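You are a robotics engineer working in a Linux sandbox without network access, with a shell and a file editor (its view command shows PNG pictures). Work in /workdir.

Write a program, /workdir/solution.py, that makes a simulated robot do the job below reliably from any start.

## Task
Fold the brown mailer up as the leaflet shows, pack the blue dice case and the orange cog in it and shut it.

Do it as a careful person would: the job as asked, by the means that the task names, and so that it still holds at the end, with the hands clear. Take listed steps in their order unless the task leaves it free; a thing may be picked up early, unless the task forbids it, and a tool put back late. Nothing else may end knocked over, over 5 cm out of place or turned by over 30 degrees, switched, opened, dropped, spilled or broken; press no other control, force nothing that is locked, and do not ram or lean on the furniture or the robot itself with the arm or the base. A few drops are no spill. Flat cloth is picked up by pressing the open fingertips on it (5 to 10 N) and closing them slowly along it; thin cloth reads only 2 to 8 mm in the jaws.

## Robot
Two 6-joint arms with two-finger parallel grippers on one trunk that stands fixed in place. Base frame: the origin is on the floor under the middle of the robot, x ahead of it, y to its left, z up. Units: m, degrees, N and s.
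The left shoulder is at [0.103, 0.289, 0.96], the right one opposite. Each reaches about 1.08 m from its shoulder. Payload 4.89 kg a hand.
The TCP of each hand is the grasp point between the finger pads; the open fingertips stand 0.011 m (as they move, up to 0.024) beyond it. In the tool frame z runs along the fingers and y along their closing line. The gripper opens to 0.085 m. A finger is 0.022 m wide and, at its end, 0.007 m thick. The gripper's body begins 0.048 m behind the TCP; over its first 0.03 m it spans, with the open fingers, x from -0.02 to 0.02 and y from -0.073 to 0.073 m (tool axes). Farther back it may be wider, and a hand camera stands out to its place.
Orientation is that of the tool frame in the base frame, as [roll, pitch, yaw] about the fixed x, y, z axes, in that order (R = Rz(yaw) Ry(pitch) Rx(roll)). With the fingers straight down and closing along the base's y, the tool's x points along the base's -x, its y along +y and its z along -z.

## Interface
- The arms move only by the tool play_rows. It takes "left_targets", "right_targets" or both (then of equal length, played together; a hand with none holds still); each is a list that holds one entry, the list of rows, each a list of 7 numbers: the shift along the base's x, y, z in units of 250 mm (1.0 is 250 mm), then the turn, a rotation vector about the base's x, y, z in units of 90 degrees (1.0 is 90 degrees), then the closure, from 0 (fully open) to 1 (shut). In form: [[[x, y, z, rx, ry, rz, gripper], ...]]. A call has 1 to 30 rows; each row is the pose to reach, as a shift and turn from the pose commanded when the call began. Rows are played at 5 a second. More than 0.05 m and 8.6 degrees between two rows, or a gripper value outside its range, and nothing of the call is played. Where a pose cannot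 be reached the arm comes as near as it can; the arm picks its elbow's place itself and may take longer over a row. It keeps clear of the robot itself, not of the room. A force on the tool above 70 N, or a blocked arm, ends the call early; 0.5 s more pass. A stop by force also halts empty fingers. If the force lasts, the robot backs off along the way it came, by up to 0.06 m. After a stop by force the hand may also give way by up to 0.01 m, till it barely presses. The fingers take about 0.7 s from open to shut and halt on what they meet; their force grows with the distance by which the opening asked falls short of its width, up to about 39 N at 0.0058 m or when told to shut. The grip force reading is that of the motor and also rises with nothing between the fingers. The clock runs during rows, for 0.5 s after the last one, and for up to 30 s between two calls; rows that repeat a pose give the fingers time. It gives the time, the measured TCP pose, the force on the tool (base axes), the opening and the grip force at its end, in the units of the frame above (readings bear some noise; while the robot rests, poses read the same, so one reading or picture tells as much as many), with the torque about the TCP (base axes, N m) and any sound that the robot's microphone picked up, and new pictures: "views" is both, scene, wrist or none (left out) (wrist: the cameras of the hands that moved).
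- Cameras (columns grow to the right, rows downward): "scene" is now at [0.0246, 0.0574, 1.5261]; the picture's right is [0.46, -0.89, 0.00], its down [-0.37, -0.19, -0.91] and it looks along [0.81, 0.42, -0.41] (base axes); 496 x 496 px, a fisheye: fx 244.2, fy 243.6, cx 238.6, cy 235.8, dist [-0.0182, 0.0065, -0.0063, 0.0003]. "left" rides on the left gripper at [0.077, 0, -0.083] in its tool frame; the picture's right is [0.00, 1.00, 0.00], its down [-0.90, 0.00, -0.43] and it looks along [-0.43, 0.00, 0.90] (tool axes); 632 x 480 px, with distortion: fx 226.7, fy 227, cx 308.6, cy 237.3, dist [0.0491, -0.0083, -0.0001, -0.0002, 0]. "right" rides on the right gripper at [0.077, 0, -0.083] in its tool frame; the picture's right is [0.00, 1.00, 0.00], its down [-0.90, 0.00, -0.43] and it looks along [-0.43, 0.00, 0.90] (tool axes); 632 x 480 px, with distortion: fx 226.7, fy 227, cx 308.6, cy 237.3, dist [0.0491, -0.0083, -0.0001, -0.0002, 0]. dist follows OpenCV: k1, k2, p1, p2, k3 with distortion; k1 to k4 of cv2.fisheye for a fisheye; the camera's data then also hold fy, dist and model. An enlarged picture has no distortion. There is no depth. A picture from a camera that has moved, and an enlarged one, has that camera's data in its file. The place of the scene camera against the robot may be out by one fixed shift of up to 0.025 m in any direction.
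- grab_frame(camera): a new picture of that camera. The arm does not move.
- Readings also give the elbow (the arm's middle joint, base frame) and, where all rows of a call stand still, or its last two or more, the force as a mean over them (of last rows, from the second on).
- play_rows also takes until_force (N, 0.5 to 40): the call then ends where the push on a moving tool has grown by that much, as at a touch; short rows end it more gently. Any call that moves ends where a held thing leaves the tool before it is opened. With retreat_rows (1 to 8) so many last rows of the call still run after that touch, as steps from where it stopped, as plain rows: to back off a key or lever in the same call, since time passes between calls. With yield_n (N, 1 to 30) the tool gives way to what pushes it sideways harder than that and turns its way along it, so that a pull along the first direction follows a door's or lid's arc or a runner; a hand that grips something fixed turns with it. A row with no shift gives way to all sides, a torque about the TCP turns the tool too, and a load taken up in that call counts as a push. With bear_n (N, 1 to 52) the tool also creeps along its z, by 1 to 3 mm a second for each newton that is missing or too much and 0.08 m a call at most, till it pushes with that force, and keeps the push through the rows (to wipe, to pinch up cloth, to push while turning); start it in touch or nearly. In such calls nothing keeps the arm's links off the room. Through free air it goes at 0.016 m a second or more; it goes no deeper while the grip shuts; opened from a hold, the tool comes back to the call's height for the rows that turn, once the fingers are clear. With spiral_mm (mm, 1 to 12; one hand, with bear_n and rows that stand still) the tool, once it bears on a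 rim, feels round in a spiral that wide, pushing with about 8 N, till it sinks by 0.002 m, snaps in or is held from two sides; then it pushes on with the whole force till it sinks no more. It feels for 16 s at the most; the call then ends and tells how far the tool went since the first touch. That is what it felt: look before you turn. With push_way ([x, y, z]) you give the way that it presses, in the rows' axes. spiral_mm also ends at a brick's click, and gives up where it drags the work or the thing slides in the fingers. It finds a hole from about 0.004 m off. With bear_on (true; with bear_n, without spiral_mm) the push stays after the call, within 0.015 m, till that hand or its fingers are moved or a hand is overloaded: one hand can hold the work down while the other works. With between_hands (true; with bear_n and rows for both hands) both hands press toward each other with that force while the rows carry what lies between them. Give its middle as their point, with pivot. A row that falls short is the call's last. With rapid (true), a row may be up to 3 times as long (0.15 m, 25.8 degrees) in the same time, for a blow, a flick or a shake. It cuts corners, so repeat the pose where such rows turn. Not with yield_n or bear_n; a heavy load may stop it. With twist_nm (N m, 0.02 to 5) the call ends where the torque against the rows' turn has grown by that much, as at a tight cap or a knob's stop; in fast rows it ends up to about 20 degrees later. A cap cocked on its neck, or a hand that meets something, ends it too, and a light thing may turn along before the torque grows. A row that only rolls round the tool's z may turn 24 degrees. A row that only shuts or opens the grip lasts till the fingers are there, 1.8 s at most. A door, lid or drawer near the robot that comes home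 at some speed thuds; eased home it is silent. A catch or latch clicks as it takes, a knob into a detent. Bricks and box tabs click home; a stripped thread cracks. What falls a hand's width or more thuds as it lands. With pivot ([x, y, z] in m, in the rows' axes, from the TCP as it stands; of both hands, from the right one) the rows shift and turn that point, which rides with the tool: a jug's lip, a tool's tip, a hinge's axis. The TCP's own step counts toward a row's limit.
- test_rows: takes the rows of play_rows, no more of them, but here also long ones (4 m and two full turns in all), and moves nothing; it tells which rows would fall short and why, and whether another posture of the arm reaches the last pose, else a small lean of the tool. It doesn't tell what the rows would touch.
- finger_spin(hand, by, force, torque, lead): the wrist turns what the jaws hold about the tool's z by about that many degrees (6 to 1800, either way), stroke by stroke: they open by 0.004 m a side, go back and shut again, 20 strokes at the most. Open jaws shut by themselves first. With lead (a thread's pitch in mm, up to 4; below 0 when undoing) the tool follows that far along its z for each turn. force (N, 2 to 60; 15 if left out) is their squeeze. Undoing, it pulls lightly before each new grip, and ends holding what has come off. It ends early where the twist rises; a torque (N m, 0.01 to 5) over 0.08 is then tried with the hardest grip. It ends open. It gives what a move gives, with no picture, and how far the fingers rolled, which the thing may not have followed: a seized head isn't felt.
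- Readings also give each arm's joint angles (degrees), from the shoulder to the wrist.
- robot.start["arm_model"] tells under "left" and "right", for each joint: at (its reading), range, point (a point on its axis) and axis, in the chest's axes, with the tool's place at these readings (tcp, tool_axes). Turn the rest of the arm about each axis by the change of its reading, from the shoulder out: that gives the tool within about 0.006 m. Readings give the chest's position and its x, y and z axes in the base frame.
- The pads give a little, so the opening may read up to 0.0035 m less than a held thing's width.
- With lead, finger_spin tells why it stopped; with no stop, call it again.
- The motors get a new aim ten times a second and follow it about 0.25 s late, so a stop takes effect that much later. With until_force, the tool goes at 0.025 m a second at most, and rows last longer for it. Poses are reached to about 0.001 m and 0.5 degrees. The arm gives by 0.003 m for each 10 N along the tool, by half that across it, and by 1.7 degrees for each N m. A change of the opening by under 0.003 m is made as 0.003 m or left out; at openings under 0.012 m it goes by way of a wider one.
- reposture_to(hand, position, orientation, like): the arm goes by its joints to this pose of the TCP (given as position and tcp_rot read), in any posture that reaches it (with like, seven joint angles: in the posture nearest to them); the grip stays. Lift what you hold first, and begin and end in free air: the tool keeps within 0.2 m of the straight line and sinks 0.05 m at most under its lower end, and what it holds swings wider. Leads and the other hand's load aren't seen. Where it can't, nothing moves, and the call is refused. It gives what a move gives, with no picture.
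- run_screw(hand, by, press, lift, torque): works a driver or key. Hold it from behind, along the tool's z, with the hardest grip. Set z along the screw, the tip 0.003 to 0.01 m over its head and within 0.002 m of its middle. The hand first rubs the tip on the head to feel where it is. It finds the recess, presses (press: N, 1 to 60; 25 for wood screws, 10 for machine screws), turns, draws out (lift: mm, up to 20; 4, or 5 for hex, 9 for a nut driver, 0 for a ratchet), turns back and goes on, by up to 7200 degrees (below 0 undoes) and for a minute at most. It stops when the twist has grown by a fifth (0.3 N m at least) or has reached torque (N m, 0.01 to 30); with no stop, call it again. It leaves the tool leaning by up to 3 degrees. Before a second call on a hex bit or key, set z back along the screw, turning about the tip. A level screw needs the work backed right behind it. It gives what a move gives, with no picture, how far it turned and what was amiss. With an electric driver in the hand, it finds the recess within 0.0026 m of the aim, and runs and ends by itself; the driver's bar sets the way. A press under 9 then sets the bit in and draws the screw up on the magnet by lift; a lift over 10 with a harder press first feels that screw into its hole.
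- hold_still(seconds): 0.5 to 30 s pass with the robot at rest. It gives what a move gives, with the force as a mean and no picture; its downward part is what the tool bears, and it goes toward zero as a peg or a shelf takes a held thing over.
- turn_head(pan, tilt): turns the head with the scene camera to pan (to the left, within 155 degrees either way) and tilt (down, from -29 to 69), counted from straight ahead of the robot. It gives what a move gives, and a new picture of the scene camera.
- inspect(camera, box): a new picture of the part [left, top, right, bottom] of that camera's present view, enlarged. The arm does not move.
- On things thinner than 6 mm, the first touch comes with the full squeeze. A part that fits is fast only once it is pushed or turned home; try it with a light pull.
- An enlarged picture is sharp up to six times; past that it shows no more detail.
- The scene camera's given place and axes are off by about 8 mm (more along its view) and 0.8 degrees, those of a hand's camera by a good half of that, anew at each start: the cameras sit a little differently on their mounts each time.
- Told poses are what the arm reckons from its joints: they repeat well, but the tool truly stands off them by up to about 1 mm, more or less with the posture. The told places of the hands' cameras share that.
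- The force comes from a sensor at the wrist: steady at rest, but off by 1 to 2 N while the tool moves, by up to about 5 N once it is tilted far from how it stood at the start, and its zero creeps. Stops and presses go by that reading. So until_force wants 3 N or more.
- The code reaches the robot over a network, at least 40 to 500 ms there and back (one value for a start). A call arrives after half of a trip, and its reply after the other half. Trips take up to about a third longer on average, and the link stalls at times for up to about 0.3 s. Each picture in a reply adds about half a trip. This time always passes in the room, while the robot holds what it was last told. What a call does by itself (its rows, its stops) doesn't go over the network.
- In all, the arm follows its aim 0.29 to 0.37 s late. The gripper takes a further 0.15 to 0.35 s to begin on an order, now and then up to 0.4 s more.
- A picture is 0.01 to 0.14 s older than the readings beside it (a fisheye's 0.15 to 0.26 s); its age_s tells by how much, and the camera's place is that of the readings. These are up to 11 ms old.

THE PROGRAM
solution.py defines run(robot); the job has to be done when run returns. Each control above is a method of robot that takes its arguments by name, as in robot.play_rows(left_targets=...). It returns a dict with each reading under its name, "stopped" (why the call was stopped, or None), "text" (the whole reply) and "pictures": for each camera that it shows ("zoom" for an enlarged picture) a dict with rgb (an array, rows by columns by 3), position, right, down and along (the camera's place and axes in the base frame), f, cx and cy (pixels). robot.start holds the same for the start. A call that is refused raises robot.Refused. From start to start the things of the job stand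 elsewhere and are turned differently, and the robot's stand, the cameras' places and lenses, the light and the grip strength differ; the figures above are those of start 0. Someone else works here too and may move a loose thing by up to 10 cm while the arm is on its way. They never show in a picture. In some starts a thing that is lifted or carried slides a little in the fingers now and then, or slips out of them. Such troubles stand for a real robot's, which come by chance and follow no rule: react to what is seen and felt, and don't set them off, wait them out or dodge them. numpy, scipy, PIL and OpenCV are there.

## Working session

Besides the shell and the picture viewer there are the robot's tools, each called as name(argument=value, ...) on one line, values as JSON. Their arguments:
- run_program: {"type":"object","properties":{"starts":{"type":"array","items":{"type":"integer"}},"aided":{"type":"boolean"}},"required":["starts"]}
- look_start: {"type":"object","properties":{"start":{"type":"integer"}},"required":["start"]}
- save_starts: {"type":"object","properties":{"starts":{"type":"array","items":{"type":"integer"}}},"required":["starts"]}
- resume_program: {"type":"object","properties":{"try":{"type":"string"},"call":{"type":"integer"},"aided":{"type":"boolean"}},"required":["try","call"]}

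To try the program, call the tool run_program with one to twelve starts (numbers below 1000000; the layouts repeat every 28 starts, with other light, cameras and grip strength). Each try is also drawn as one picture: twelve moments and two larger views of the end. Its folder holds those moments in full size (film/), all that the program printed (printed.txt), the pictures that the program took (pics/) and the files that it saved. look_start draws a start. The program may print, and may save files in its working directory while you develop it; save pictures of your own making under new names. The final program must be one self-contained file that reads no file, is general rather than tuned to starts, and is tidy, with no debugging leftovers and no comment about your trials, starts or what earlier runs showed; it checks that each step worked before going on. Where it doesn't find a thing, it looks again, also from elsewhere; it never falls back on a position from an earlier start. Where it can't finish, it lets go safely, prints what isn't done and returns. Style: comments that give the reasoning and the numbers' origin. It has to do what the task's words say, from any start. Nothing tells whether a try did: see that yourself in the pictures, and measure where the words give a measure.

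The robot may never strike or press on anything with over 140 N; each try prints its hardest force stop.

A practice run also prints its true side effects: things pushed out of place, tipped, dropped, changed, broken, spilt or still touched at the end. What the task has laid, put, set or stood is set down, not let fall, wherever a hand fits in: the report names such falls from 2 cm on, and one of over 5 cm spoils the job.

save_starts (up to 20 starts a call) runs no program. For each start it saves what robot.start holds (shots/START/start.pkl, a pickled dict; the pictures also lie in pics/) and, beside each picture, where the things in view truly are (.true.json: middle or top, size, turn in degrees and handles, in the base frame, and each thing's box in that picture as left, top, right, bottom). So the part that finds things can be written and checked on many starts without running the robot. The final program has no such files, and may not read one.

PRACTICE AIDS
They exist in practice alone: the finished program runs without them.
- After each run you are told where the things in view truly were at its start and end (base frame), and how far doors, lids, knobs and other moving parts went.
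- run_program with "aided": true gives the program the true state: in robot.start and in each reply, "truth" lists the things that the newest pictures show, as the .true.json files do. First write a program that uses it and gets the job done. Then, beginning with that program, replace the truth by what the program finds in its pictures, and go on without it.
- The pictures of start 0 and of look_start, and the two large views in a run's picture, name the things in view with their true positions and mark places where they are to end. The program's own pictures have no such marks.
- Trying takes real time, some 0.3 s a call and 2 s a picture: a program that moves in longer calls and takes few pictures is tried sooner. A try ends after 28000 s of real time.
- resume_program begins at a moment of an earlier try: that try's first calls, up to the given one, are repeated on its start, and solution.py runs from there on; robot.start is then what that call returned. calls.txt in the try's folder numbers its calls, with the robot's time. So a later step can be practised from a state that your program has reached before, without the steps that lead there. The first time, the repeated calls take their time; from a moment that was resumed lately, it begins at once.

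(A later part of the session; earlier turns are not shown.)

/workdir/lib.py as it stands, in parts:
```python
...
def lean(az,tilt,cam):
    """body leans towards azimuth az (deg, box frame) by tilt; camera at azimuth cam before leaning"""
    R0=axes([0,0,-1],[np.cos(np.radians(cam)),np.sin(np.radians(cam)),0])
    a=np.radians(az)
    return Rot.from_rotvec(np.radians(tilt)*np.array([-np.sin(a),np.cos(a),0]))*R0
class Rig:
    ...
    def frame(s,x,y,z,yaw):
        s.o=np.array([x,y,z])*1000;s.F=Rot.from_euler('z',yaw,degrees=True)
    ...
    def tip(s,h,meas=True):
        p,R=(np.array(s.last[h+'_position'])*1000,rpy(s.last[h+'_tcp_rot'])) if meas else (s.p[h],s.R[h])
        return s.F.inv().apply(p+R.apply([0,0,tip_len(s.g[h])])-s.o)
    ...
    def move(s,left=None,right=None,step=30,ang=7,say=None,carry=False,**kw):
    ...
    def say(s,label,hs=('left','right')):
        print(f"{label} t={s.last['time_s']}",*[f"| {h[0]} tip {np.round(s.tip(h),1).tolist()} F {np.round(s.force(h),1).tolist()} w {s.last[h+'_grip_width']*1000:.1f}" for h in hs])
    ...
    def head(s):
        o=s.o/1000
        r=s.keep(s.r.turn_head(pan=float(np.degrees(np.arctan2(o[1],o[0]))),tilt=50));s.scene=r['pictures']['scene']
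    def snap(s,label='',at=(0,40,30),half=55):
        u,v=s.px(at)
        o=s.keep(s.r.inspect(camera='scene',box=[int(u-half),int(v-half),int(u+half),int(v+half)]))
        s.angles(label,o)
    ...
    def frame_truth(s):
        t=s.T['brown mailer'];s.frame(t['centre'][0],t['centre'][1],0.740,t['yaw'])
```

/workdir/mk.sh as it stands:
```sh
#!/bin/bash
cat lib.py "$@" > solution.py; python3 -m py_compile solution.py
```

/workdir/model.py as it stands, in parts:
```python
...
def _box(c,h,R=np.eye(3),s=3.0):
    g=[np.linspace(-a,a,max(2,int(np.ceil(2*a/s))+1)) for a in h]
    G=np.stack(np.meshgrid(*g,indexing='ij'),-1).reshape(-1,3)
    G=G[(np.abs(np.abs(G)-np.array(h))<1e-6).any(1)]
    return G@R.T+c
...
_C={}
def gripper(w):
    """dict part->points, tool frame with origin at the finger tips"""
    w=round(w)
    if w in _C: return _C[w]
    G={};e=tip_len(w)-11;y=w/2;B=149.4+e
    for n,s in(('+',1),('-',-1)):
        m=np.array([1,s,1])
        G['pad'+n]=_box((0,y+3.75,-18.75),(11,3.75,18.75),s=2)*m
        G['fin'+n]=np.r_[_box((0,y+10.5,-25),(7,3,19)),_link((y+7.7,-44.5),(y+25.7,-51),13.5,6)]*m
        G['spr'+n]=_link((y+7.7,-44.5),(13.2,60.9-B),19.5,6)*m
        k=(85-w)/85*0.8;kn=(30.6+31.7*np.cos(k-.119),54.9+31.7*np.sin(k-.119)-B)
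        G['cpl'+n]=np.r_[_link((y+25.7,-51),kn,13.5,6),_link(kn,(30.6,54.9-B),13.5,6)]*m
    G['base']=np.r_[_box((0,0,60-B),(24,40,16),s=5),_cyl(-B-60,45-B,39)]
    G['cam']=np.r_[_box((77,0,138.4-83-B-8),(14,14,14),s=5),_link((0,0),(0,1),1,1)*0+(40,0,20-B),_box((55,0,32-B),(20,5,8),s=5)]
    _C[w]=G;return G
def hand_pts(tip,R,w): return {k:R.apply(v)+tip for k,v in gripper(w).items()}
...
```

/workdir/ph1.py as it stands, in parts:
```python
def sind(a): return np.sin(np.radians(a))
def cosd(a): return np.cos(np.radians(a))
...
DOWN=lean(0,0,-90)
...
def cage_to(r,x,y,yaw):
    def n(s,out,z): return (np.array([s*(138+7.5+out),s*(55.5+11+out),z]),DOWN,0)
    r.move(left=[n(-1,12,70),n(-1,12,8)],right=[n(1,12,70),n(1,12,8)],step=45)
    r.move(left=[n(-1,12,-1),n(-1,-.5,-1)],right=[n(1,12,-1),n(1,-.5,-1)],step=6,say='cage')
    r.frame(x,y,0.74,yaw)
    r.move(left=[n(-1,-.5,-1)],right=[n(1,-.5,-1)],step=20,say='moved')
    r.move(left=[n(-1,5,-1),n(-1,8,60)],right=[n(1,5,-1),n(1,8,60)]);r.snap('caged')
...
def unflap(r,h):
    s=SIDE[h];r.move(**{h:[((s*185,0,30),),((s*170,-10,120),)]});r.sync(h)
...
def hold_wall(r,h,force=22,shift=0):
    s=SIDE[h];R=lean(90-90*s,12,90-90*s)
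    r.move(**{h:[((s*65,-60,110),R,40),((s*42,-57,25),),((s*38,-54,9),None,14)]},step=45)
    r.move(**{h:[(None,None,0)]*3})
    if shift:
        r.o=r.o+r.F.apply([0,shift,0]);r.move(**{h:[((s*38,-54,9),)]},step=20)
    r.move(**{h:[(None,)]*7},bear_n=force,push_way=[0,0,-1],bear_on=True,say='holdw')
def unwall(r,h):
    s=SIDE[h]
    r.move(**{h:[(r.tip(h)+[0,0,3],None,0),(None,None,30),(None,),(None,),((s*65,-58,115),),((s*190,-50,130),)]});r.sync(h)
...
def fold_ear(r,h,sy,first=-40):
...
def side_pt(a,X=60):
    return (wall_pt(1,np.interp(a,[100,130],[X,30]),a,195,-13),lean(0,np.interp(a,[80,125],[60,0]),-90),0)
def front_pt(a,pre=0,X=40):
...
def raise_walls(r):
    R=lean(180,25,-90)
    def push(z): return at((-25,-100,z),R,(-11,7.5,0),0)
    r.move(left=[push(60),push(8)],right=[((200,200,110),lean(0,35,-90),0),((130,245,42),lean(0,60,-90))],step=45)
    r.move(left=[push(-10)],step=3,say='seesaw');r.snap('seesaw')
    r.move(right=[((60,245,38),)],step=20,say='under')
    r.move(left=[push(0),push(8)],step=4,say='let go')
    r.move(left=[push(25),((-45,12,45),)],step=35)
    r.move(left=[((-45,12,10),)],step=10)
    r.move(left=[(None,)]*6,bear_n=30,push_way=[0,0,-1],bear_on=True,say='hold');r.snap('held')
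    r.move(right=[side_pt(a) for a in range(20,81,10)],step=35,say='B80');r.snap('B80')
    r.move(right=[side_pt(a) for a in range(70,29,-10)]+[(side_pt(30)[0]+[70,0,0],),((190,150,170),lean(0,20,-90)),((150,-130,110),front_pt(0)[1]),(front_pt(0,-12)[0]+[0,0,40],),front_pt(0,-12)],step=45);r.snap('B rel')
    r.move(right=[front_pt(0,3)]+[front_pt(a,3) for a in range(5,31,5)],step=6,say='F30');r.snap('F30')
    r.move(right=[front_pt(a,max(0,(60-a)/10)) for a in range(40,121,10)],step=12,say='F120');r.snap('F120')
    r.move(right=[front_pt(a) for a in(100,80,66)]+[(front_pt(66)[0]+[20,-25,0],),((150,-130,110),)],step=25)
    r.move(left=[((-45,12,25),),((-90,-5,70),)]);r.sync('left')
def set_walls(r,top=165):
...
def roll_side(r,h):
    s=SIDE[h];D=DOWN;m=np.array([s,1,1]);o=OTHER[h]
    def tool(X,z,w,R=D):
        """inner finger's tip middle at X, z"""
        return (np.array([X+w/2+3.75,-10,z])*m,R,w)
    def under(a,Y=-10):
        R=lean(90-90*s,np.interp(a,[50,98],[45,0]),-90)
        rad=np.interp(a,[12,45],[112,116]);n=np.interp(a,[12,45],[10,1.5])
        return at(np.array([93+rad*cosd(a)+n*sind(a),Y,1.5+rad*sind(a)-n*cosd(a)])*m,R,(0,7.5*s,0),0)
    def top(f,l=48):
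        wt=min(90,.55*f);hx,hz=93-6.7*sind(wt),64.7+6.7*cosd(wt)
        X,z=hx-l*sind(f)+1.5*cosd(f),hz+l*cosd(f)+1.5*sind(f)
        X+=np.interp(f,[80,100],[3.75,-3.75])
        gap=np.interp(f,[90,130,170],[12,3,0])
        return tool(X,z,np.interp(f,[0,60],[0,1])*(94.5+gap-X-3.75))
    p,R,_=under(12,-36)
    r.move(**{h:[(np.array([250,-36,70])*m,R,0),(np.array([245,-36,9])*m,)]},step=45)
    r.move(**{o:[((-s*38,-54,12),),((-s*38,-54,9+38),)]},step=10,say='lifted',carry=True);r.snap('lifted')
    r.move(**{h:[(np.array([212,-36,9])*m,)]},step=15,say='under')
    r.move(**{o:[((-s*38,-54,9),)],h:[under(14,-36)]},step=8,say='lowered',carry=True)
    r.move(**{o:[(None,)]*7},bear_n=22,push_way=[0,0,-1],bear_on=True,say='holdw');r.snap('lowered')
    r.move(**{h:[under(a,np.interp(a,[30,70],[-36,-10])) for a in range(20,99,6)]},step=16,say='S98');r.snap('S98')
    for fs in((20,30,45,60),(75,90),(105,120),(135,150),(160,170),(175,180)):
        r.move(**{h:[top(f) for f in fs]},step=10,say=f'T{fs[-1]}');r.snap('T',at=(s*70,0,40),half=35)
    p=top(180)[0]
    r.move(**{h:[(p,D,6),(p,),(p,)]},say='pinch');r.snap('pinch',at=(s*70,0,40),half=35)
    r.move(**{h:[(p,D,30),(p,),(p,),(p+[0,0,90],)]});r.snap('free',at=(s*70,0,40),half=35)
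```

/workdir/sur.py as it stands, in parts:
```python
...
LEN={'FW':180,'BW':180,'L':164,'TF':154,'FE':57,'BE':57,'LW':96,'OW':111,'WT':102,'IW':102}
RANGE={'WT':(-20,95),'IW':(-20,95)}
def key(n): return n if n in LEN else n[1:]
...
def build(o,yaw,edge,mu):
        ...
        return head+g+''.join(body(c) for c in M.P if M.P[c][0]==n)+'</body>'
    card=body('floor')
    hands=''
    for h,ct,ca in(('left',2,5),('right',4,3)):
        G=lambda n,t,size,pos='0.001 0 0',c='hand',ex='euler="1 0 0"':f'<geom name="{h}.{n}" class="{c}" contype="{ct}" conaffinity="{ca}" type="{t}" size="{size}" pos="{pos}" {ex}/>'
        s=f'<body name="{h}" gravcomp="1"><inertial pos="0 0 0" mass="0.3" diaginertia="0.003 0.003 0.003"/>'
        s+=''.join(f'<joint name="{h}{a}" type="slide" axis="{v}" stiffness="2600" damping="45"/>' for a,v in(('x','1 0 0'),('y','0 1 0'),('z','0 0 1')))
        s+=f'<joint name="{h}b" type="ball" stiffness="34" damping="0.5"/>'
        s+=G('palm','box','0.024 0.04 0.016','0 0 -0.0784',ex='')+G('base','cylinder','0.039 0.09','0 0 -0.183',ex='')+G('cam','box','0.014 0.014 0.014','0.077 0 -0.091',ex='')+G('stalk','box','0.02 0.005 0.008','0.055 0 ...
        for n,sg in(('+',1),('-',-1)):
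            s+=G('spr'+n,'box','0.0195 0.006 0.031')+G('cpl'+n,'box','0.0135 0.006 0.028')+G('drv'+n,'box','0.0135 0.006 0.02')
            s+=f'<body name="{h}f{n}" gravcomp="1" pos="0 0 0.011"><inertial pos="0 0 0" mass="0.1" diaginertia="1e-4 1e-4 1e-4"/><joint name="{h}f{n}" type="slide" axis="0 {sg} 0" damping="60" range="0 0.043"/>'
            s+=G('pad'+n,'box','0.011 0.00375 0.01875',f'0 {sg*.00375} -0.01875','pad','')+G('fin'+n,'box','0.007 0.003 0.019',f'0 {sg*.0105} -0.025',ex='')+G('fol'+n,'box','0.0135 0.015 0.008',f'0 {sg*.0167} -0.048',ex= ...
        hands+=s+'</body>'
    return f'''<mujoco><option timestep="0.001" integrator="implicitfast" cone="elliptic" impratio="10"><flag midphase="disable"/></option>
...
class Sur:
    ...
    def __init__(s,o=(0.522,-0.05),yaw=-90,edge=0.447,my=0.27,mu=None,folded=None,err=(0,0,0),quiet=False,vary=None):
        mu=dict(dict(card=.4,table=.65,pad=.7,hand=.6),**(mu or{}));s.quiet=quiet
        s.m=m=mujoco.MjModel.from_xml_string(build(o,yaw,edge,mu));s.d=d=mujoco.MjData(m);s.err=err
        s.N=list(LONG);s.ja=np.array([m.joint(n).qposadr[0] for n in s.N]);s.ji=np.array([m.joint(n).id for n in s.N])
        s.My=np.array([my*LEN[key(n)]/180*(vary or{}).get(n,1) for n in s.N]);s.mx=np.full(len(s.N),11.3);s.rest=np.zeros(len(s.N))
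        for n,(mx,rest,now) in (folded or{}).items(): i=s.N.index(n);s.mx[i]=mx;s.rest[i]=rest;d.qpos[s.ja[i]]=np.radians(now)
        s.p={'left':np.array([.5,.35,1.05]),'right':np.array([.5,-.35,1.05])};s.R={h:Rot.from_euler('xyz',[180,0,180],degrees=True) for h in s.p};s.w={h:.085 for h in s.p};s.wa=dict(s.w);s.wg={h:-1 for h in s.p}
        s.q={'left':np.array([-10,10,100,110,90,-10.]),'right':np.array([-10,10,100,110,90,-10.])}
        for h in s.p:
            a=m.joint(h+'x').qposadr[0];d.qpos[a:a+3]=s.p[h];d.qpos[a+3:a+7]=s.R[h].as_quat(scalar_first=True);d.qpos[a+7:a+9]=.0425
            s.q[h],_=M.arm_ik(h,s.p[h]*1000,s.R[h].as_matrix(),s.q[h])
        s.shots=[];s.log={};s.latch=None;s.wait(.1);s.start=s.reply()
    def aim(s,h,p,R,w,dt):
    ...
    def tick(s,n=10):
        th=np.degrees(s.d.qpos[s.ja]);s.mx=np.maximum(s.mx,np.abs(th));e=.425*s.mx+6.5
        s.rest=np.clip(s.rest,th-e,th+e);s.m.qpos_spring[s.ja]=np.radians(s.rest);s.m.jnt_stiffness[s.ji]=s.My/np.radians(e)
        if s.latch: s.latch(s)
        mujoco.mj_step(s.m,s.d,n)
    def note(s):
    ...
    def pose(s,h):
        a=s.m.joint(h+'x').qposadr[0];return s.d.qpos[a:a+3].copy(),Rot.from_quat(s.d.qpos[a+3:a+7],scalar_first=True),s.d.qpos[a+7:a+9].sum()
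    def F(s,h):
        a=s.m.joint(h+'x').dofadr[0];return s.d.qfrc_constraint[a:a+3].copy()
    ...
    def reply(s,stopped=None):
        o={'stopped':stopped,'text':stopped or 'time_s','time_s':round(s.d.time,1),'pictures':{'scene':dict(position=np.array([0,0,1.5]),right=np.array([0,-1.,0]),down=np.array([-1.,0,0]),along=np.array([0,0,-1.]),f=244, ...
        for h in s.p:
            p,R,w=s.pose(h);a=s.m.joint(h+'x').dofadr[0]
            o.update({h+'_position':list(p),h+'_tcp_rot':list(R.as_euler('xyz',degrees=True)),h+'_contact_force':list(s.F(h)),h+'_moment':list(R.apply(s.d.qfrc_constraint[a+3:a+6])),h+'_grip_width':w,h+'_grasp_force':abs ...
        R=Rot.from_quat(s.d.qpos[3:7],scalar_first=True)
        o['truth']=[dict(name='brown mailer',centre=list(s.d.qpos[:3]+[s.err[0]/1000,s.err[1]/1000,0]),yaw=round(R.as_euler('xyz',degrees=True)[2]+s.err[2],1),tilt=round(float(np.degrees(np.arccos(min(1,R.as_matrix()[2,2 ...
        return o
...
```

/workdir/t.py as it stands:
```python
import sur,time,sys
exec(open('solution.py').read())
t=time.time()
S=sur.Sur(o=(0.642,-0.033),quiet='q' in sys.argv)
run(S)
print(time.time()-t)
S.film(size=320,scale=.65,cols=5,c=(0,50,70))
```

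View /tmp/m.png

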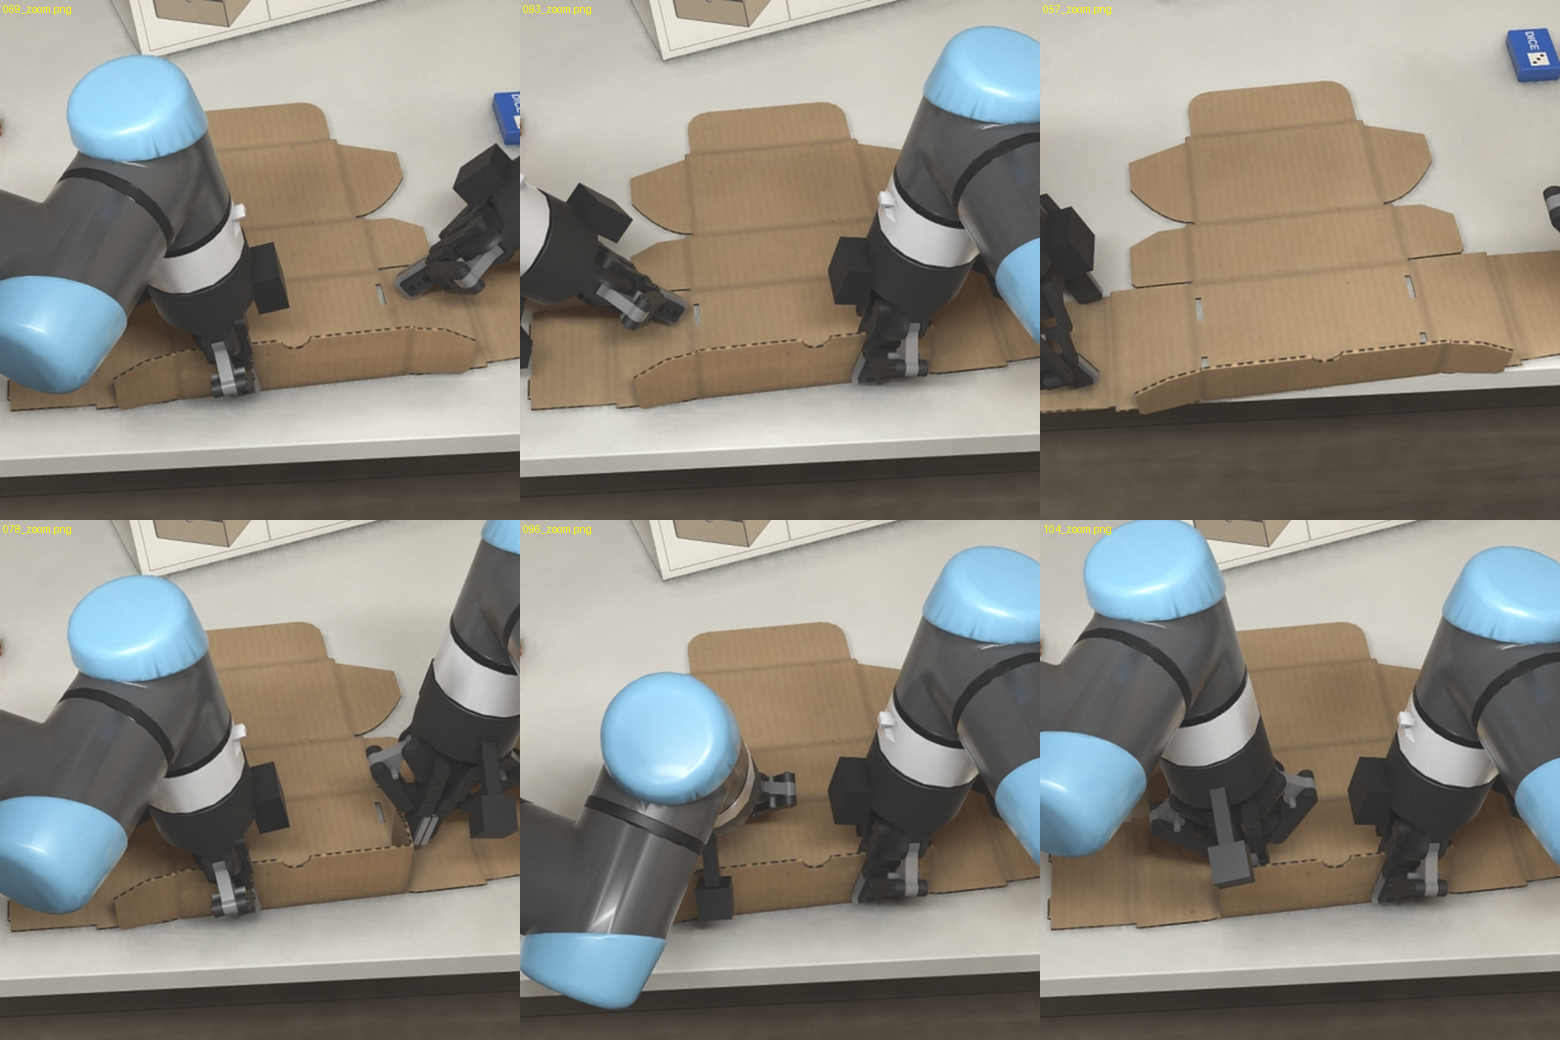

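```bash
cd /workdir
cat > e4.py <<'E'
def jaws(s,lam,Xi,zi,Xo,Y=-5):
    """inner pad's lower edge at (Xi,zi), hand leaning inward by lam, outer pad's upper end on X=Xo"""
    R=lean(90+90*s,lam,-90)
    w=(Xo-Xi+37*sind(lam))/cosd(lam)
    return (np.array([s*(Xi+w/2*cosd(lam)),Y,zi+w/2*sind(lam)]),R,w)
def run(robot):
    r=Rig(robot);r.frame(0.567,-0.049,0.74,-86);r.say('start');r.head();h='left';s=-1
    def st(l): r.snap(l,at=(s*70,0,40),half=35)
    for lam,Xi,zi in((6,63,18),(12,67,12),(12,71,11),(12,75,11.5),(12,79,12),(10,82,12),(8,85,12),(4,86,12),(0,86,12)):
        r.move(left=[jaws(s,lam,Xi,zi,94.5),(None,)],step=4,say=f'{lam},{Xi}');print('   grip',r.last['left_grasp_force'],r.last['left_moment']);st('')
    p=r.tip(h,False)
    r.move(**{h:[(p,None,30),(p,),(p,),(p+[0,0,90],)]});st('free')
E
./mk.sh ph1.py e4.py
```

```text
(no output)
```

resume_program(try="014_start5", call=100, aided=true)

```text
start 5: the program ran to its end; ended at 226 s after 23 calls; force stops 0; side effects: pm box front is still touched; picture: runs/015_start5/film.png
truly, at the start (base frame, m): brown mailer middle [0.642, -0.033, 0.741], turned -90.0 degrees; blue dice case middle [0.807, -0.295, 0.749], turned -178.0 degrees; brown mailer inside top [0.646, -0.033, 0.743], turned -90.0 degrees; orange cog middle [0.825, 0.233, 0.748], turned 151.0 degrees; brown mailer right inner wall middle [0.641, -0.227, 0.741], turned to 0.0 degrees (shut 90.0, open 0.0); brown mailer right wall top middle [0.641, -0.193, 0.741], turned to 0.0 degrees (shut 90.0, open 0.0); brown mailer right back ear middle [0.726, -0.147, 0.741], turned to 0.0 degrees (shut 90.0, open 0.0); brown mailer right outer wall middle [0.641, -0.158, 0.741], turned to -0.0 degrees (shut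 90.0, open 0.0); brown mailer right lid wing middle [0.811, -0.138, 0.741], turned to 0.0 degrees (shut 90.0, open 0.0); brown mailer right front ear middle [0.557, -0.146, 0.741], turned to -0.0 degrees (shut 90.0, open 0.0); brown mailer left inner wall middle [0.642, 0.161, 0.741], turned to 0.0 degrees (shut 90.0, open 0.0); brown mailer left wall top middle [0.642, 0.127, 0.741], turned to 0.0 degrees (shut 90.0, open 0.0); brown mailer left outer wall middle [0.642, 0.092, 0.741], turned to -0.0 degrees (shut 90.0, open 0.0); brown mailer left front ear middle [0.558, 0.081, 0.741], turned to -0.0 degrees (shut 90.0, open 0.0); brown mailer left back ear middle [0.726, 0.081, 0.741], turned to 0.0 degrees (shut 90.0, open 0.0); brown mailer back wall middle [0.727, -0.033, 0.741], turned to -0.0 degrees (shut 90.0, open 0.0)
truly, at the end (base frame, m): brown mailer middle [0.567, -0.049, 0.742], turned -86.0 degrees; blue dice case middle [0.807, -0.295, 0.749], turned -178.0 degrees; brown mailer inside top [0.571, -0.049, 0.743], turned -86.0 degrees; orange cog middle [0.825, 0.233, 0.748], turned 151.0 degrees; brown mailer front wall middle [0.513, -0.053, 0.773], turned to 90.0 degrees (shut 90.0, open 0.0); brown mailer right front ear middle [0.544, -0.141, 0.772], turned to 89.9 degrees (shut 90.0, open 0.0); brown mailer left wall top middle [0.561, 0.04, 0.805], turned to 81.6 degrees (shut 90.0, open 0.0); brown mailer left inner wall middle [0.561, 0.037, 0.775], turned to 97.7 degrees (shut 90.0, open 0.0); brown mailer left outer wall middle [0.561, 0.044, 0.773], turned to 89.6 degrees (shut 90.0, open 0.0); brown mailer left front ear middle [0.531, 0.038, 0.772], turned to 89.5 degrees (shut 90.0, open 0.0); brown mailer right outer wall middle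 [0.576, -0.174, 0.742], turned to 0.0 degrees (shut 90.0, open 0.0); brown mailer right wall top middle [0.579, -0.209, 0.742], turned to 0.0 degrees (shut 90.0, open 0.0); brown mailer back wall middle [0.653, -0.043, 0.742], turned to -0.0 degrees (shut 90.0, open 0.0); brown mailer left back ear middle [0.643, 0.07, 0.742], turned to 1.3 degrees (shut 90.0, open 0.0); brown mailer right back ear middle [0.659, -0.157, 0.742], turned to 0.3 degrees (shut 90.0, open 0.0); brown mailer right inner wall middle [0.581, -0.243, 0.742], turned to -0.0 degrees (shut 90.0, open 0.0)
truly, parts that move: brown mailer right inner wall turns from 90 (shut) to 0 (open) degrees: 0 at the start, 0 to 0 on the way, -0 at the end; brown mailer right wall top turns from 90 (shut) to 0 (open) degrees: 0 at the start, 0 to 0 on the way, 0 at the end; brown mailer right back ear turns from 90 (shut) to 0 (open) degrees: 0 at the start, 0 to 0.3 on the way, 0.3 at the end; brown mailer right outer wall turns from 90 (shut) to 0 (open) degrees: -0 at the start, -0 to 0.1 on the way, 0 at the end; brown mailer right lid wing turns from 90 (shut) to 0 (open) degrees: 0 at the start, 0 to 0 on the way, 0 at the end; brown mailer right front ear turns from 90 (shut) to 0 (open) degrees: -0 at the start, -18.2 to 172 on the way, 89.9 at the end; brown mailer left inner wall turns from 90 (shut) to 0 (open) degrees: 0 at the start, 0 to 101.6 on the way, 97.7 at the end; brown mailer left wall top turns from 90 (shut) to 0 (open) degrees: 0 at the start, -0.4 to 99.9 on the way, 81.6 at the end
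start t=198.7 | l tip [-77.4, -8.9, 25.2] F [1.0, 0.6, 2.2] w 35.3 | r tip [38.3, -54.2, 7.2] F [2.4, -3.8, 20.8] w 3.2
6,63 t=201.5 | l tip [-80.5, -4.8, 19.7] F [1.3, -0.5, 1.3] w 35.3
   grip 0.4 [-0.09, 0.12, 0.0]
  #  FW=90 LBE=1 LFE=90 LIW=54 LOW=90 LWT=100 RFE=90 [([1.0, -0.0, 1.0], -86.0, 0)]
12,67 t=203.4 | l tip [-83.9, -5.1, 16.8] F [2.5, -0.7, 2.8] w 35.7
   grip 1.7 [-0.15, 0.09, 0.01]
  #  FW=90 LBE=1 LFE=90 LIW=59 LOW=90 LWT=100 RFE=90 [([1.0, -0.0, 1.0], -86.0, 0)]
12,71 t=205.7 | l tip [-84.8, -5.2, 16.2] F [3.5, -0.7, 6.5] w 34.7
   grip 6.3 [-0.41, -0.05, 0.1]
  #  FW=90 LBE=1 LFE=90 LIW=62 LOW=90 LWT=98 RFE=90 [([1.0, -0.0, 1.0], -86.0, 0)]
12,75 t=207.3 | l tip [-85.9, -4.8, 16.2] F [5.3, -0.9, 6.1] w 31.1
   grip 8.5 [-0.38, 0.08, 0.0]
  #  FW=90 LBE=1 LFE=90 LIW=78 LOW=90 LWT=86 RFE=90 [([1.0, -0.0, 1.0], -86.0, 0)]
12,79 t=209.6 | l tip [-88.7, -5.0, 16.6] F [3.9, 0.7, 6.9] w 26.2
   grip 6.5 [-0.33, 0.2, 0.02]
  #  FW=90 LBE=1 LFE=90 LIW=93 LOW=90 LWT=76 RFE=90 [([1.0, -0.0, 1.0], -86.0, 0)]
10,82 t=212.1 | l tip [-90.0, -4.9, 16.3] F [2.9, -0.0, 6.0] w 21.3
   grip 4.6 [-0.26, 0.24, 0.01]
  #  FW=90 LBE=1 LFE=90 LIW=102 LOW=89 LWT=72 RFE=90 [([1.0, -0.0, 1.0], -86.0, 0)]
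   ! ['stopped in row 2 (left hand): the held thing left the tool; the commanded pose is now the measured one']
8,85 t=215.9 | l tip [-92.2, -5.3, 13.3] F [0.7, 1.2, -0.7] w 15.0
   grip 0.2 [-0.05, 0.1, 0.03]
  #  FW=90 LBE=1 LFE=90 LIW=100 LOW=90 LWT=80 RFE=90 [([1.0, -0.0, 2.0], -86.0, 0)]
   ! ['heard: click, click', 'stopped in row 2 (left hand): the held thing left the tool; the commanded pose is now the measured one']
4,86 t=219.5 | l tip [-91.0, -5.0, 12.7] F [0.4, 1.2, -0.5] w 11.5
   grip 0.6 [-0.11, 0.05, 0.01]
  #  FW=90 LBE=1 LFE=90 LIW=99 LOW=90 LWT=81 RFE=90 [([1.0, -0.0, 2.0], -86.0, 0)]
0,86 t=222.0 | l tip [-91.1, -5.1, 11.4] F [0.4, 0.8, 0.0] w 18.5
   grip 0.1 [0.05, 0.11, -0.01]
  #  FW=90 LBE=1 LFE=90 LIW=98 LOW=90 LWT=81 RFE=90 [([1.0, -0.0, 2.0], -86.0, 0)]
  # free FW=90 LBE=1 LFE=90 LIW=98 LOW=90 LWT=82 RFE=90 [([0.0, 0.0, 2.0], -86.0, 0)]
```

```bash
cd /workdir
tail -4 runs/015_start5/calls.txt
cat > e5.py <<'E'
def run(robot):
    r=Rig(robot);r.frame(0.567,-0.049,0.74,-86);r.say('start');r.head();h='left';s=-1
    def st(l): r.snap(l,at=(s*50,0,40),half=45)
    r.move(left=[((-88,0,110),DOWN,0),((-89,0,72),)])
    r.move(left=[((-89,0,58),)],step=3,until_force=25,say='press top');st('pressed')
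    r.move(left=[((-89,0,110),),((-170,0,130),)]);st('after')
    unwall(r,'right');st('released')
    r.move(right=[((0,-20,110),DOWN,0),((0,-20,40),)])
    for y in(-44,-48,-52,-58,-64): r.move(right=[((0,y,40),)],step=3,say=f'out{y}');st('')
    r.move(right=[((0,-20,40),)],step=10);st('free')
    r.move(right=[((0,-20,100),),((30,-95,100),),((30,-95,40),)])
    for y in(-66,-62,-58): r.move(right=[((30,y,40),)],step=5,say=f'in{y}');st('')
    r.move(right=[((30,-95,40),)],step=10);st('free')
E
./mk.sh ph1.py e5.py
```

```text
120 222.0 s play_rows
121 222.2 s inspect
122 225.7 s play_rows
123 226.0 s inspect
```

resume_program(try="015_start5", call=122, aided=true)

```text
start 5: the program ran to its end; ended at 263 s after 30 calls; force stops 0; side effects: none; picture: runs/016_start5/film.png
truly, at the start (base frame, m): brown mailer middle [0.642, -0.033, 0.741], turned -90.0 degrees; blue dice case middle [0.807, -0.295, 0.749], turned -178.0 degrees; brown mailer inside top [0.646, -0.033, 0.743], turned -90.0 degrees; orange cog middle [0.825, 0.233, 0.748], turned 151.0 degrees; brown mailer right inner wall middle [0.641, -0.227, 0.741], turned to 0.0 degrees (shut 90.0, open 0.0); brown mailer right wall top middle [0.641, -0.193, 0.741], turned to 0.0 degrees (shut 90.0, open 0.0); brown mailer right back ear middle [0.726, -0.147, 0.741], turned to 0.0 degrees (shut 90.0, open 0.0); brown mailer right outer wall middle [0.641, -0.158, 0.741], turned to -0.0 degrees (shut 90.0, open 0.0); brown mailer right lid wing middle [0.811, -0.138, 0.741], turned to 0.0 degrees (shut 90.0, open 0.0); brown mailer right front ear middle [0.557, -0.146, 0.741], turned to -0.0 degrees (shut 90.0, open 0.0); brown mailer left inner wall middle [0.642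, 0.161, 0.741], turned to 0.0 degrees (shut 90.0, open 0.0); brown mailer left wall top middle [0.642, 0.127, 0.741], turned to 0.0 degrees (shut 90.0, open 0.0); brown mailer left outer wall middle [0.642, 0.092, 0.741], turned to -0.0 degrees (shut 90.0, open 0.0); brown mailer left front ear middle [0.558, 0.081, 0.741], turned to -0.0 degrees (shut 90.0, open 0.0); brown mailer left back ear middle [0.726, 0.081, 0.741], turned to 0.0 degrees (shut 90.0, open 0.0); brown mailer back wall middle [0.727, -0.033, 0.741], turned to -0.0 degrees (shut 90.0, open 0.0)
truly, at the end (base frame, m): brown mailer middle [0.575, -0.048, 0.742], turned -83.0 degrees; blue dice case middle [0.807, -0.295, 0.749], turned -178.0 degrees; brown mailer inside top [0.579, -0.048, 0.743], turned -83.0 degrees; orange cog middle [0.825, 0.233, 0.748], turned 151.0 degrees; brown mailer front wall middle [0.521, -0.055, 0.773], turned to 90.0 degrees (shut 90.0, open 0.0); brown mailer right front ear middle [0.555, -0.141, 0.772], turned to 89.9 degrees (shut 90.0, open 0.0); brown mailer left wall top middle [0.564, 0.041, 0.805], turned to 87.1 degrees (shut 90.0, open 0.0); brown mailer left front ear middle [0.534, 0.037, 0.772], turned to 89.5 degrees (shut 90.0, open 0.0); brown mailer left outer wall middle [0.564, 0.044, 0.773], turned to 89.6 degrees (shut 90.0, open 0.0); brown mailer left inner wall middle [0.564, 0.037, 0.774], turned to 92.3 degrees (shut 90.0, open 0.0); brown mailer right outer wall middle [0.59, -0.173, 0.742], turned to -0.0 degrees (shut 90.0, open 0.0); brown mailer right wall top middle [0.594, -0.207, 0.742], turned to 0.0 degrees (shut 90.0, open 0.0); brown mailer left back ear middle [0.645, 0.074, 0.742], turned to 1.3 degrees (shut 90.0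, open 0.0); brown mailer back wall middle [0.66, -0.038, 0.742], turned to -0.0 degrees (shut 90.0, open 0.0); brown mailer right inner wall middle [0.598, -0.241, 0.742], turned to -0.0 degrees (shut 90.0, open 0.0); brown mailer right back ear middle [0.672, -0.151, 0.742], turned to 0.3 degrees (shut 90.0, open 0.0)
truly, parts that move: brown mailer right inner wall turns from 90 (shut) to 0 (open) degrees: 0 at the start, 0 to 0 on the way, -0 at the end; brown mailer right wall top turns from 90 (shut) to 0 (open) degrees: 0 at the start, 0 to 0 on the way, 0 at the end; brown mailer right back ear turns from 90 (shut) to 0 (open) degrees: 0 at the start, 0 to 0.3 on the way, 0.3 at the end; brown mailer right outer wall turns from 90 (shut) to 0 (open) degrees: -0 at the start, -0 to -0 on the way, -0 at the end; brown mailer right lid wing turns from 90 (shut) to 0 (open) degrees: 0 at the start, 0 to 0 on the way, 0 at the end; brown mailer right front ear turns from 90 (shut) to 0 (open) degrees: -0 at the start, -0 to 89.9 on the way, 89.9 at the end; brown mailer left inner wall turns from 90 (shut) to 0 (open) degrees: 0 at the start, 0 to 101.6 on the way, 92.3 at the end; brown mailer left wall top turns from 90 (shut) to 0 (open) degrees: 0 at the start, 0 to 99.9 on the way, 87.1 at the end
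start t=225.7 | l tip [-90.3, -5.3, 102.2] F [-0.3, -0.2, -0.8] w 30.1 | r tip [37.9, -53.8, 7.1] F [2.5, -2.6, 21.8] w 2.8
press top t=230.5 | l tip [-87.8, -0.5, 65.1] F [0.2, -2.7, 17.0] w 0.0
  # pressed FW=90 LBE=1 LFE=90 LIW=93 LLW=1 LOW=90 LWT=87 RFE=90 [([0.0, 0.0, 1.0], -86.0, 0)]
  # after FW=90 LBE=1 LFE=90 LIW=92 LOW=90 LWT=87 L=0 RFE=90 [([0.0, 0.0, 2.0], -86.0, 0)]
  # released FW=90 LBE=1 LFE=90 LIW=92 LLW=1 LOW=90 LWT=87 RFE=90 [([0.0, 3.0, 2.0], -85.0, 0)]
out-44 t=243.9 | r tip [-0.2, -44.2, 39.7] F [1.3, 0.3, -1.2] w 0.0
  #  FW=90 LBE=1 LFE=90 LIW=92 LOW=90 LWT=87 RFE=90 [([-0.0, -3.0, 2.0], -85.0, 0)]
out-48 t=245.5 | r tip [-0.6, -47.8, 39.6] F [1.1, 0.0, -0.7] w 0.0
  #  FW=90 LBE=1 LFE=90 LIW=92 LOW=90 LWT=87 RFE=90 [([-0.0, -6.0, 2.0], -85.0, 0)]
out-52 t=247.2 | r tip [-0.4, -51.7, 39.7] F [1.1, 0.0, -1.0] w 0.0
  #  FW=90 LBE=1 LFE=90 LIW=92 LOW=90 LWT=87 RFE=90 [([0.0, -10.0, 2.0], -85.0, 0)]
out-58 t=248.8 | r tip [-0.4, -57.8, 39.6] F [1.4, 0.4, -1.1] w 0.0
  #  FW=90 LBE=1 LFE=90 LIW=92 LOW=90 LWT=87 RFE=90 [([-0.0, -16.0, 2.0], -85.0, 0)]
out-64 t=250.4 | r tip [-0.1, -63.6, 39.5] F [0.9, 0.9, -1.0] w 0.0
  #  FW=90 LBE=1 LFE=90 LIW=92 LOW=90 LWT=87 RFE=90 [([0.0, -22.0, 2.0], -85.0, 0)]
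  # free FW=90 LBE=1 LFE=90 LIW=92 LOW=90 LWT=87 RFE=90 [([0.0, -22.0, 2.0], -85.0, 0)]
in-66 t=257.4 | r tip [29.7, -66.2, 39.6] F [0.7, -0.0, -1.1] w 0.0
  #  FW=90 LBE=1 LFE=90 LIW=92 LLW=1 LOW=90 LWT=87 RFE=90 [([0.0, 0.0, 2.0], -84.0, 0)]
in-62 t=258.9 | r tip [29.8, -62.0, 39.4] F [1.6, -0.9, -0.4] w 0.0
  #  FW=90 LBE=1 LFE=90 LIW=92 LLW=1 LOW=90 LWT=87 RFE=90 [([0.0, 4.0, 2.0], -83.0, 0)]
in-58 t=260.3 | r tip [30.3, -58.0, 39.5] F [0.7, -0.4, -1.2] w 0.0
  #  FW=90 LBE=1 LFE=90 LIW=92 LLW=1 LOW=90 LWT=87 RFE=90 [([-0.0, 8.0, 2.0], -83.0, 0)]
  # free FW=90 LBE=1 LFE=90 LIW=92 LLW=1 LOW=90 LWT=87 RFE=90 [([-0.0, 8.0, 2.0], -83.0, 0)]
```

```bash
cd /workdir
python3 - <<'E'
s=open('model.py').read()
s=s.replace("    _C[w]=G;return G","    G['blk']=_box((-51,0,20-B-12),(12,21,23),s=5)\n    _C[w]=G;return G")
open('model.py','w').write(s)
s=open('sur.py').read()
s=s.replace("+G('stalk','box'","+G('blk','box','0.012 0.021 0.023','-0.051 0 -0.13',ex='')+G('stalk','box'")
s=s.replace("RANGE={'WT':(-20,95),'IW':(-20,95)}","RANGE={'WT':(-20,100),'IW':(-20,102)}")
s=s.replace("        if s.latch: s.latch(s)\n","""        for k in 'LR':
            i=[s.N.index(k+n) for n in('OW','WT','IW')]
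            if th[i].sum()>266 and k not in s.latch: s.latch.add(k);s.heard='heard: click, click'
            if k in s.latch: s.m.qpos_spring[s.ja[i]]=np.radians([89.6,88,91.6]);s.m.jnt_stiffness[s.ji[i]]=30
""").replace("s.latch=None","s.latch=set();s.heard=''").replace("'text':stopped or 'time_s'","'text':(stopped or 'time_s')+(s.heard and '\\n'+s.heard)").replace("        for h in s.p:\n            p,R,w=s.pose(h);a=s.m.joint(h+'x').dofadr[0]","        s.heard=''\n        for h in s.p:\n            p,R,w=s.pose(h);a=s.m.joint(h+'x').dofadr[0]")
open('sur.py','w').write(s)
s=open('ph1.py').read()
a=s.index("    for fs in((20,30,45,60)")
s=s[:a]+'''    def jaws(lam,Xi,zi,Xo=94.5,Y=-10):
        """inner pad's lower edge at (Xi,zi), hand leaning inward by lam, outer pad's upper end on X=Xo"""
        w=(Xo-Xi+37*sind(lam))/cosd(lam)
        return (np.array([s*(Xi+w/2*cosd(lam)),Y,zi+w/2*sind(lam)]),lean(90+90*s,lam,-90),w)
    def st(l): r.snap(l,at=(s*50,0,40),half=45)
    r.move(**{h:[top(f) for f in(20,30,45,60,75,90,105,120,135,150)]},step=10,say='T150');st('T150')
    r.move(**{h:[jaws(*a) for a in((6,63,18),(12,67,12),(12,71,11),(12,75,11.5),(12,79,12),(10,82,12),(8,85,12),(5,86.5,12))]+[(None,)]*2},step=2,say='lock');st('lock')
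    p=r.tip(h,False)
    r.move(**{h:[(p,D,30),(p,),((s*89.5,-10,80),),(None,None,0),(None,),(None,),((s*89.5,-10,71),)]},step=20);st('free')
    r.move(**{h:[((s*89.5,-10,58),)]},step=3,until_force=20,say='seat')
    r.move(**{h:[((s*89.5,-10,90),),((s*170,-40,130),)]});st('seated')
'''
s=s.replace("push(-10)","push(-12)").replace("((130,245,42),lean(0,60,-90))","((130,245,34),lean(0,56,-90))").replace("((60,245,38),)","((60,245,32),)").replace("[80,125],[60,0]","[80,125],[56,0]")
open('ph1.py','w').write(s)
E
cat > e3.py <<'E'
def run(robot):
    r=Rig(robot);r.frame_truth();r.head()
    cage_to(r,EDGE+0.057,-0.06,-90);raise_walls(r);set_walls(r);unflap(r,'left')
    r.frame_truth();hold_wall(r,'left',shift=60);fold_ear(r,'right',1);fold_ear(r,'right',-1)
    hold_wall(r,'right');unwall(r,'left');fold_ear(r,'left',1);fold_ear(r,'left',-1)
    roll_side(r,'left');hold_wall(r,'left');unwall(r,'right');roll_side(r,'right');unwall(r,'left');r.snap('walls');print(r.o,r.F.as_euler('xyz',degrees=True))
EDGE=0.462
E
sed -i 's/S=sur.Sur(o=(0.642,-0.033),/S=sur.Sur(o=(0.642,-0.033),edge=0.462,/' t.py
./mk.sh ph1.py e3.py; python3 t.py | cut -c1-210 | sed 's/np.float64//' | grep -v '^ *~ *$' | awk 'NR>5' > /tmp/o.txt; grep -n 'blk\|unreach\|stretch\|singul\|!' /tmp/o.txt; head -12 /tmp/o.txt;  tail -48 /tmp/o.txt
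```

```text
78:      ~ FW/r.pad+:23 FW/r.pad-:34 floor/r.pad-:26 left near stretched
79:      ~ FW/r.pad+:23 FW/r.pad-:27 floor/r.pad-:20 left unreachable left near stretched
115:   ! ['heard: click, click']
121:   ! ['the force on the tool changed by as much as was asked']
148:   ! ['heard: click, click']
154:   ! ['the force on the tool changed by as much as was asked']
  # caged  [([-0.0, 0.0, 2.0], (-90.1), 0.0)]
      ~ FW/l.pad+:2
seesaw t=11.3 | l tip [-18.2, -110.9, -8.2] F [-0.0, 0.1, 1.5] w -0.0
  # seesaw BW=-1 FW=-3 L=-1 [([-0.0, -2.0, 17.0], (-90.1), 16.0)]
      ~ FW/l.pad+:2 TF/r.fol+:1
under t=12.6 | r tip [60.0, 245.0, 32.0] F [0.0, 0.0, 0.0] w 0.0
      ~ FW/l.pad+:2
let go t=14.1 | l tip [-18.2, -111.0, 11.2] F [0.0, 0.0, 0.0] w -0.0
      ~ TF/r.fin+:1 floor/l.pad+:3
      ~ TF/r.fin+:2 floor/l.pad+:30
hold t=18.6 | l tip [-45.6, 12.8, 5.9] F [-1.6, 1.9, 30.0] w -0.8
  # held BW=11 L=8 TF=2 [([-1.0, 0.0, 1.0], (-89.3), 0.0)]
      ~ FW/r.pad+:20 FW/r.pad-:19 LBE/LIW:2 LBE/LOW:4 LFE/LIW:4 LFE/LOW:5 LIW/l.pad-:13 LOW/l.fol+:1 LOW/l.pad+:12 LOW/l.spr+:10 floor/r.pad-:25
   ! ['heard: click, click']
lock t=155.4 | l tip [-91.0, -10.1, 13.5] F [2.4, -0.5, 3.0] w 12.1
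  # lock BW=84 FW=90 LBE=90 LFE=90 LIW=92 LOW=90 LWT=89 RBE=90 RFE=90 [([1.0, 0.0, 2.0], (-89.3), 0.1)]
      ~ FW/r.pad+:20 FW/r.pad-:19 floor/r.pad-:26
  # free BW=84 FW=90 LBE=90 LFE=90 LIW=92 LOW=90 LWT=88 RBE=90 RFE=90 [([1.0, 0.0, 2.0], (-89.2), 0.1)]
      ~ FW/r.pad+:20 FW/r.pad-:19 LWT/l.pad+:8 LWT/l.pad-:12 floor/r.pad-:25
   ! ['the force on the tool changed by as much as was asked']
seat t=159.4 | l tip [-89.4, -10.4, 66.5] F [0.1, -0.7, 1.1] w 0.0
      ~ FW/r.pad+:20 FW/r.pad-:19 floor/r.pad-:26
  # seated BW=84 FW=90 LBE=90 LFE=90 LIW=92 LOW=90 LWT=88 RBE=90 RFE=90 [([1.0, 0.0, 2.0], (-89.2), 0.1)]
      ~ FW/r.pad+:20 FW/r.pad-:19 floor/r.pad-:26
      ~ FW/l.pad+:20 FW/l.pad-:19 FW/r.pad+:20 FW/r.pad-:19 LFE/LOW:0 floor/r.pad-:26
      ~ FW/l.pad+:20 FW/l.pad-:19 FW/r.pad+:20 FW/r.pad-:19 LBE/LOW:0 floor/r.pad-:25
holdw t=167.6 | l tip [-38.0, -53.5, 7.9] F [-0.1, 0.5, 21.7] w 2.9
      ~ FW/l.pad+:33 FW/l.pad-:22 FW/r.pad+:20 FW/r.pad-:19 LBE/LOW:0 LFE/LOW:2 floor/l.pad+:23 floor/r.pad-:24
      ~ FW/l.pad+:38 FW/l.pad-:21 LBE/LOW:0 floor/l.pad+:25
      ~ FW/l.pad+:26 FW/l.pad-:19 LBE/LOW:1 LFE/LWT:13 floor/l.pad+:19
lifted t=175.9 | l tip [-38.0, -54.3, 38.4] F [-0.1, 0.4, 0.1] w 2.8
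  # lifted BW=82 FW=79 LBE=90 LFE=90 LIW=92 LOW=90 LWT=88 RBE=90 RFE=90 [([1.0, -1.0, 25.0], (-89.2), 11.1)]
      ~ FW/l.pad+:20 FW/l.pad-:19 LFE/LWT:13 RIW/r.fin+:2
under t=177.0 | r tip [212.1, -36.0, 8.9] F [0.3, 0.0, -0.1] w -0.0
      ~ FW/l.pad+:32 FW/l.pad-:22 LBE/LOW:1 LFE/LWT:3 RIW/r.fin+:3 floor/l.pad+:29
lowered t=178.5 | l tip [-38.1, -55.2, 5.3] F [0.6, -5.9, 12.2] w 2.8 | r tip [210.2, -36.0, 13.9] F [3.0, 0.2, -0.8] w -0.1
      ~ FW/l.pad+:26 FW/l.pad-:20 RIW/r.fin+:2 floor/l.pad+:23
holdw t=180.4 | l tip [-38.1, -55.1, 5.3] F [0.0, -2.0, 21.7] w 2.9
  # lowered BW=84 FW=90 LBE=90 LFE=90 LIW=92 LOW=90 LWT=88 RBE=90 RFE=90 RIW=6 ROW=12 RWT=7 [([0.0, -1.0, 2.0], (-89.1), 0.1)]
      ~ FW/l.pad+:20 FW/l.pad-:21 RBE/ROW:1 RFE/ROW:5 RIW/r.fin+:2 floor/l.pad+:24
S98 t=183.7 | r tip [86.8, -10.1, 116.7] F [2.4, -0.9, 0.6] w -0.2
  # S98 BW=84 FW=90 LBE=90 LFE=90 LIW=92 LOW=90 LWT=88 RBE=90 RFE=90 RIW=10 ROW=90 RWT=11 [([0.0, -1.0, 2.0], (-89.1), 0.1)]
      ~ FW/l.pad+:27 FW/l.pad-:21 LFE/LOW:2 RBE/RIW:2 RBE/ROW:1 RFE/ROW:5 RIW/r.fin+:3 RIW/r.pad+:5 ROW/r.pad-:4 floor/l.pad+:34
T150 t=187.4 | r tip [78.4, -10.1, 26.0] F [-0.0, -0.3, 3.4] w 35.3
  # T150 BW=84 FW=90 LBE=90 LFE=90 LIW=92 LOW=90 LWT=88 RBE=90 RFE=90 RIW=47 ROW=89 RWT=100 [([0.0, -1.0, 2.0], (-89.1), 0.1)]
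      ~ FW/l.pad+:22 FW/l.pad-:20 RBE/RIW:2 RBE/ROW:4 RFE/RIW:3 RFE/ROW:5 RIW/r.pad+:12 ROW/r.fol-:5 ROW/r.pad-:13 ROW/r.spr-:9 floor/l.pad+:25
   ! ['heard: click, click']
lock t=191.3 | r tip [91.9, -10.0, 13.9] F [-0.2, -0.8, 4.9] w 12.1
  # lock BW=84 FW=90 LBE=90 LFE=90 LIW=92 LOW=90 LWT=88 RBE=90 RFE=90 RIW=92 ROW=90 RWT=89 [([0.0, -1.0, 2.0], (-89.1), 0.1)]
      ~ FW/l.pad+:19 FW/l.pad-:21 floor/l.pad+:22
  # free BW=84 FW=90 LBE=90 LFE=90 LIW=92 LOW=90 LWT=88 RBE=90 RFE=90 RIW=92 ROW=90 RWT=88 [([0.0, -1.0, 2.0], (-89.1), 0.1)]
      ~ FW/l.pad+:19 FW/l.pad-:20 RWT/r.pad+:10 RWT/r.pad-:10 floor/l.pad+:23
   ! ['the force on the tool changed by as much as was asked']
seat t=195.2 | r tip [89.3, -10.4, 66.5] F [-0.1, -0.7, 1.0] w 0.0
      ~ FW/l.pad+:19 FW/l.pad-:20 floor/l.pad+:23
  # seated BW=84 FW=90 LBE=90 LFE=90 LIW=92 LOW=90 LWT=88 RBE=90 RFE=90 RIW=92 ROW=90 RWT=88 [([0.0, -1.0, 2.0], (-89.1), 0.1)]
      ~ FW/l.pad+:19 FW/l.pad-:20 floor/l.pad+:22
  # walls BW=84 FW=83 LBE=90 LFE=90 LIW=92 LOW=90 LWT=88 RBE=90 RFE=90 RIW=92 ROW=90 RWT=88 [([1.0, 4.0, 2.0], (-89.6), 0.0)]
[579.4585103 -58.2295563 740.       ] [  0.    0.  -89.2]
50.428953647613525
```

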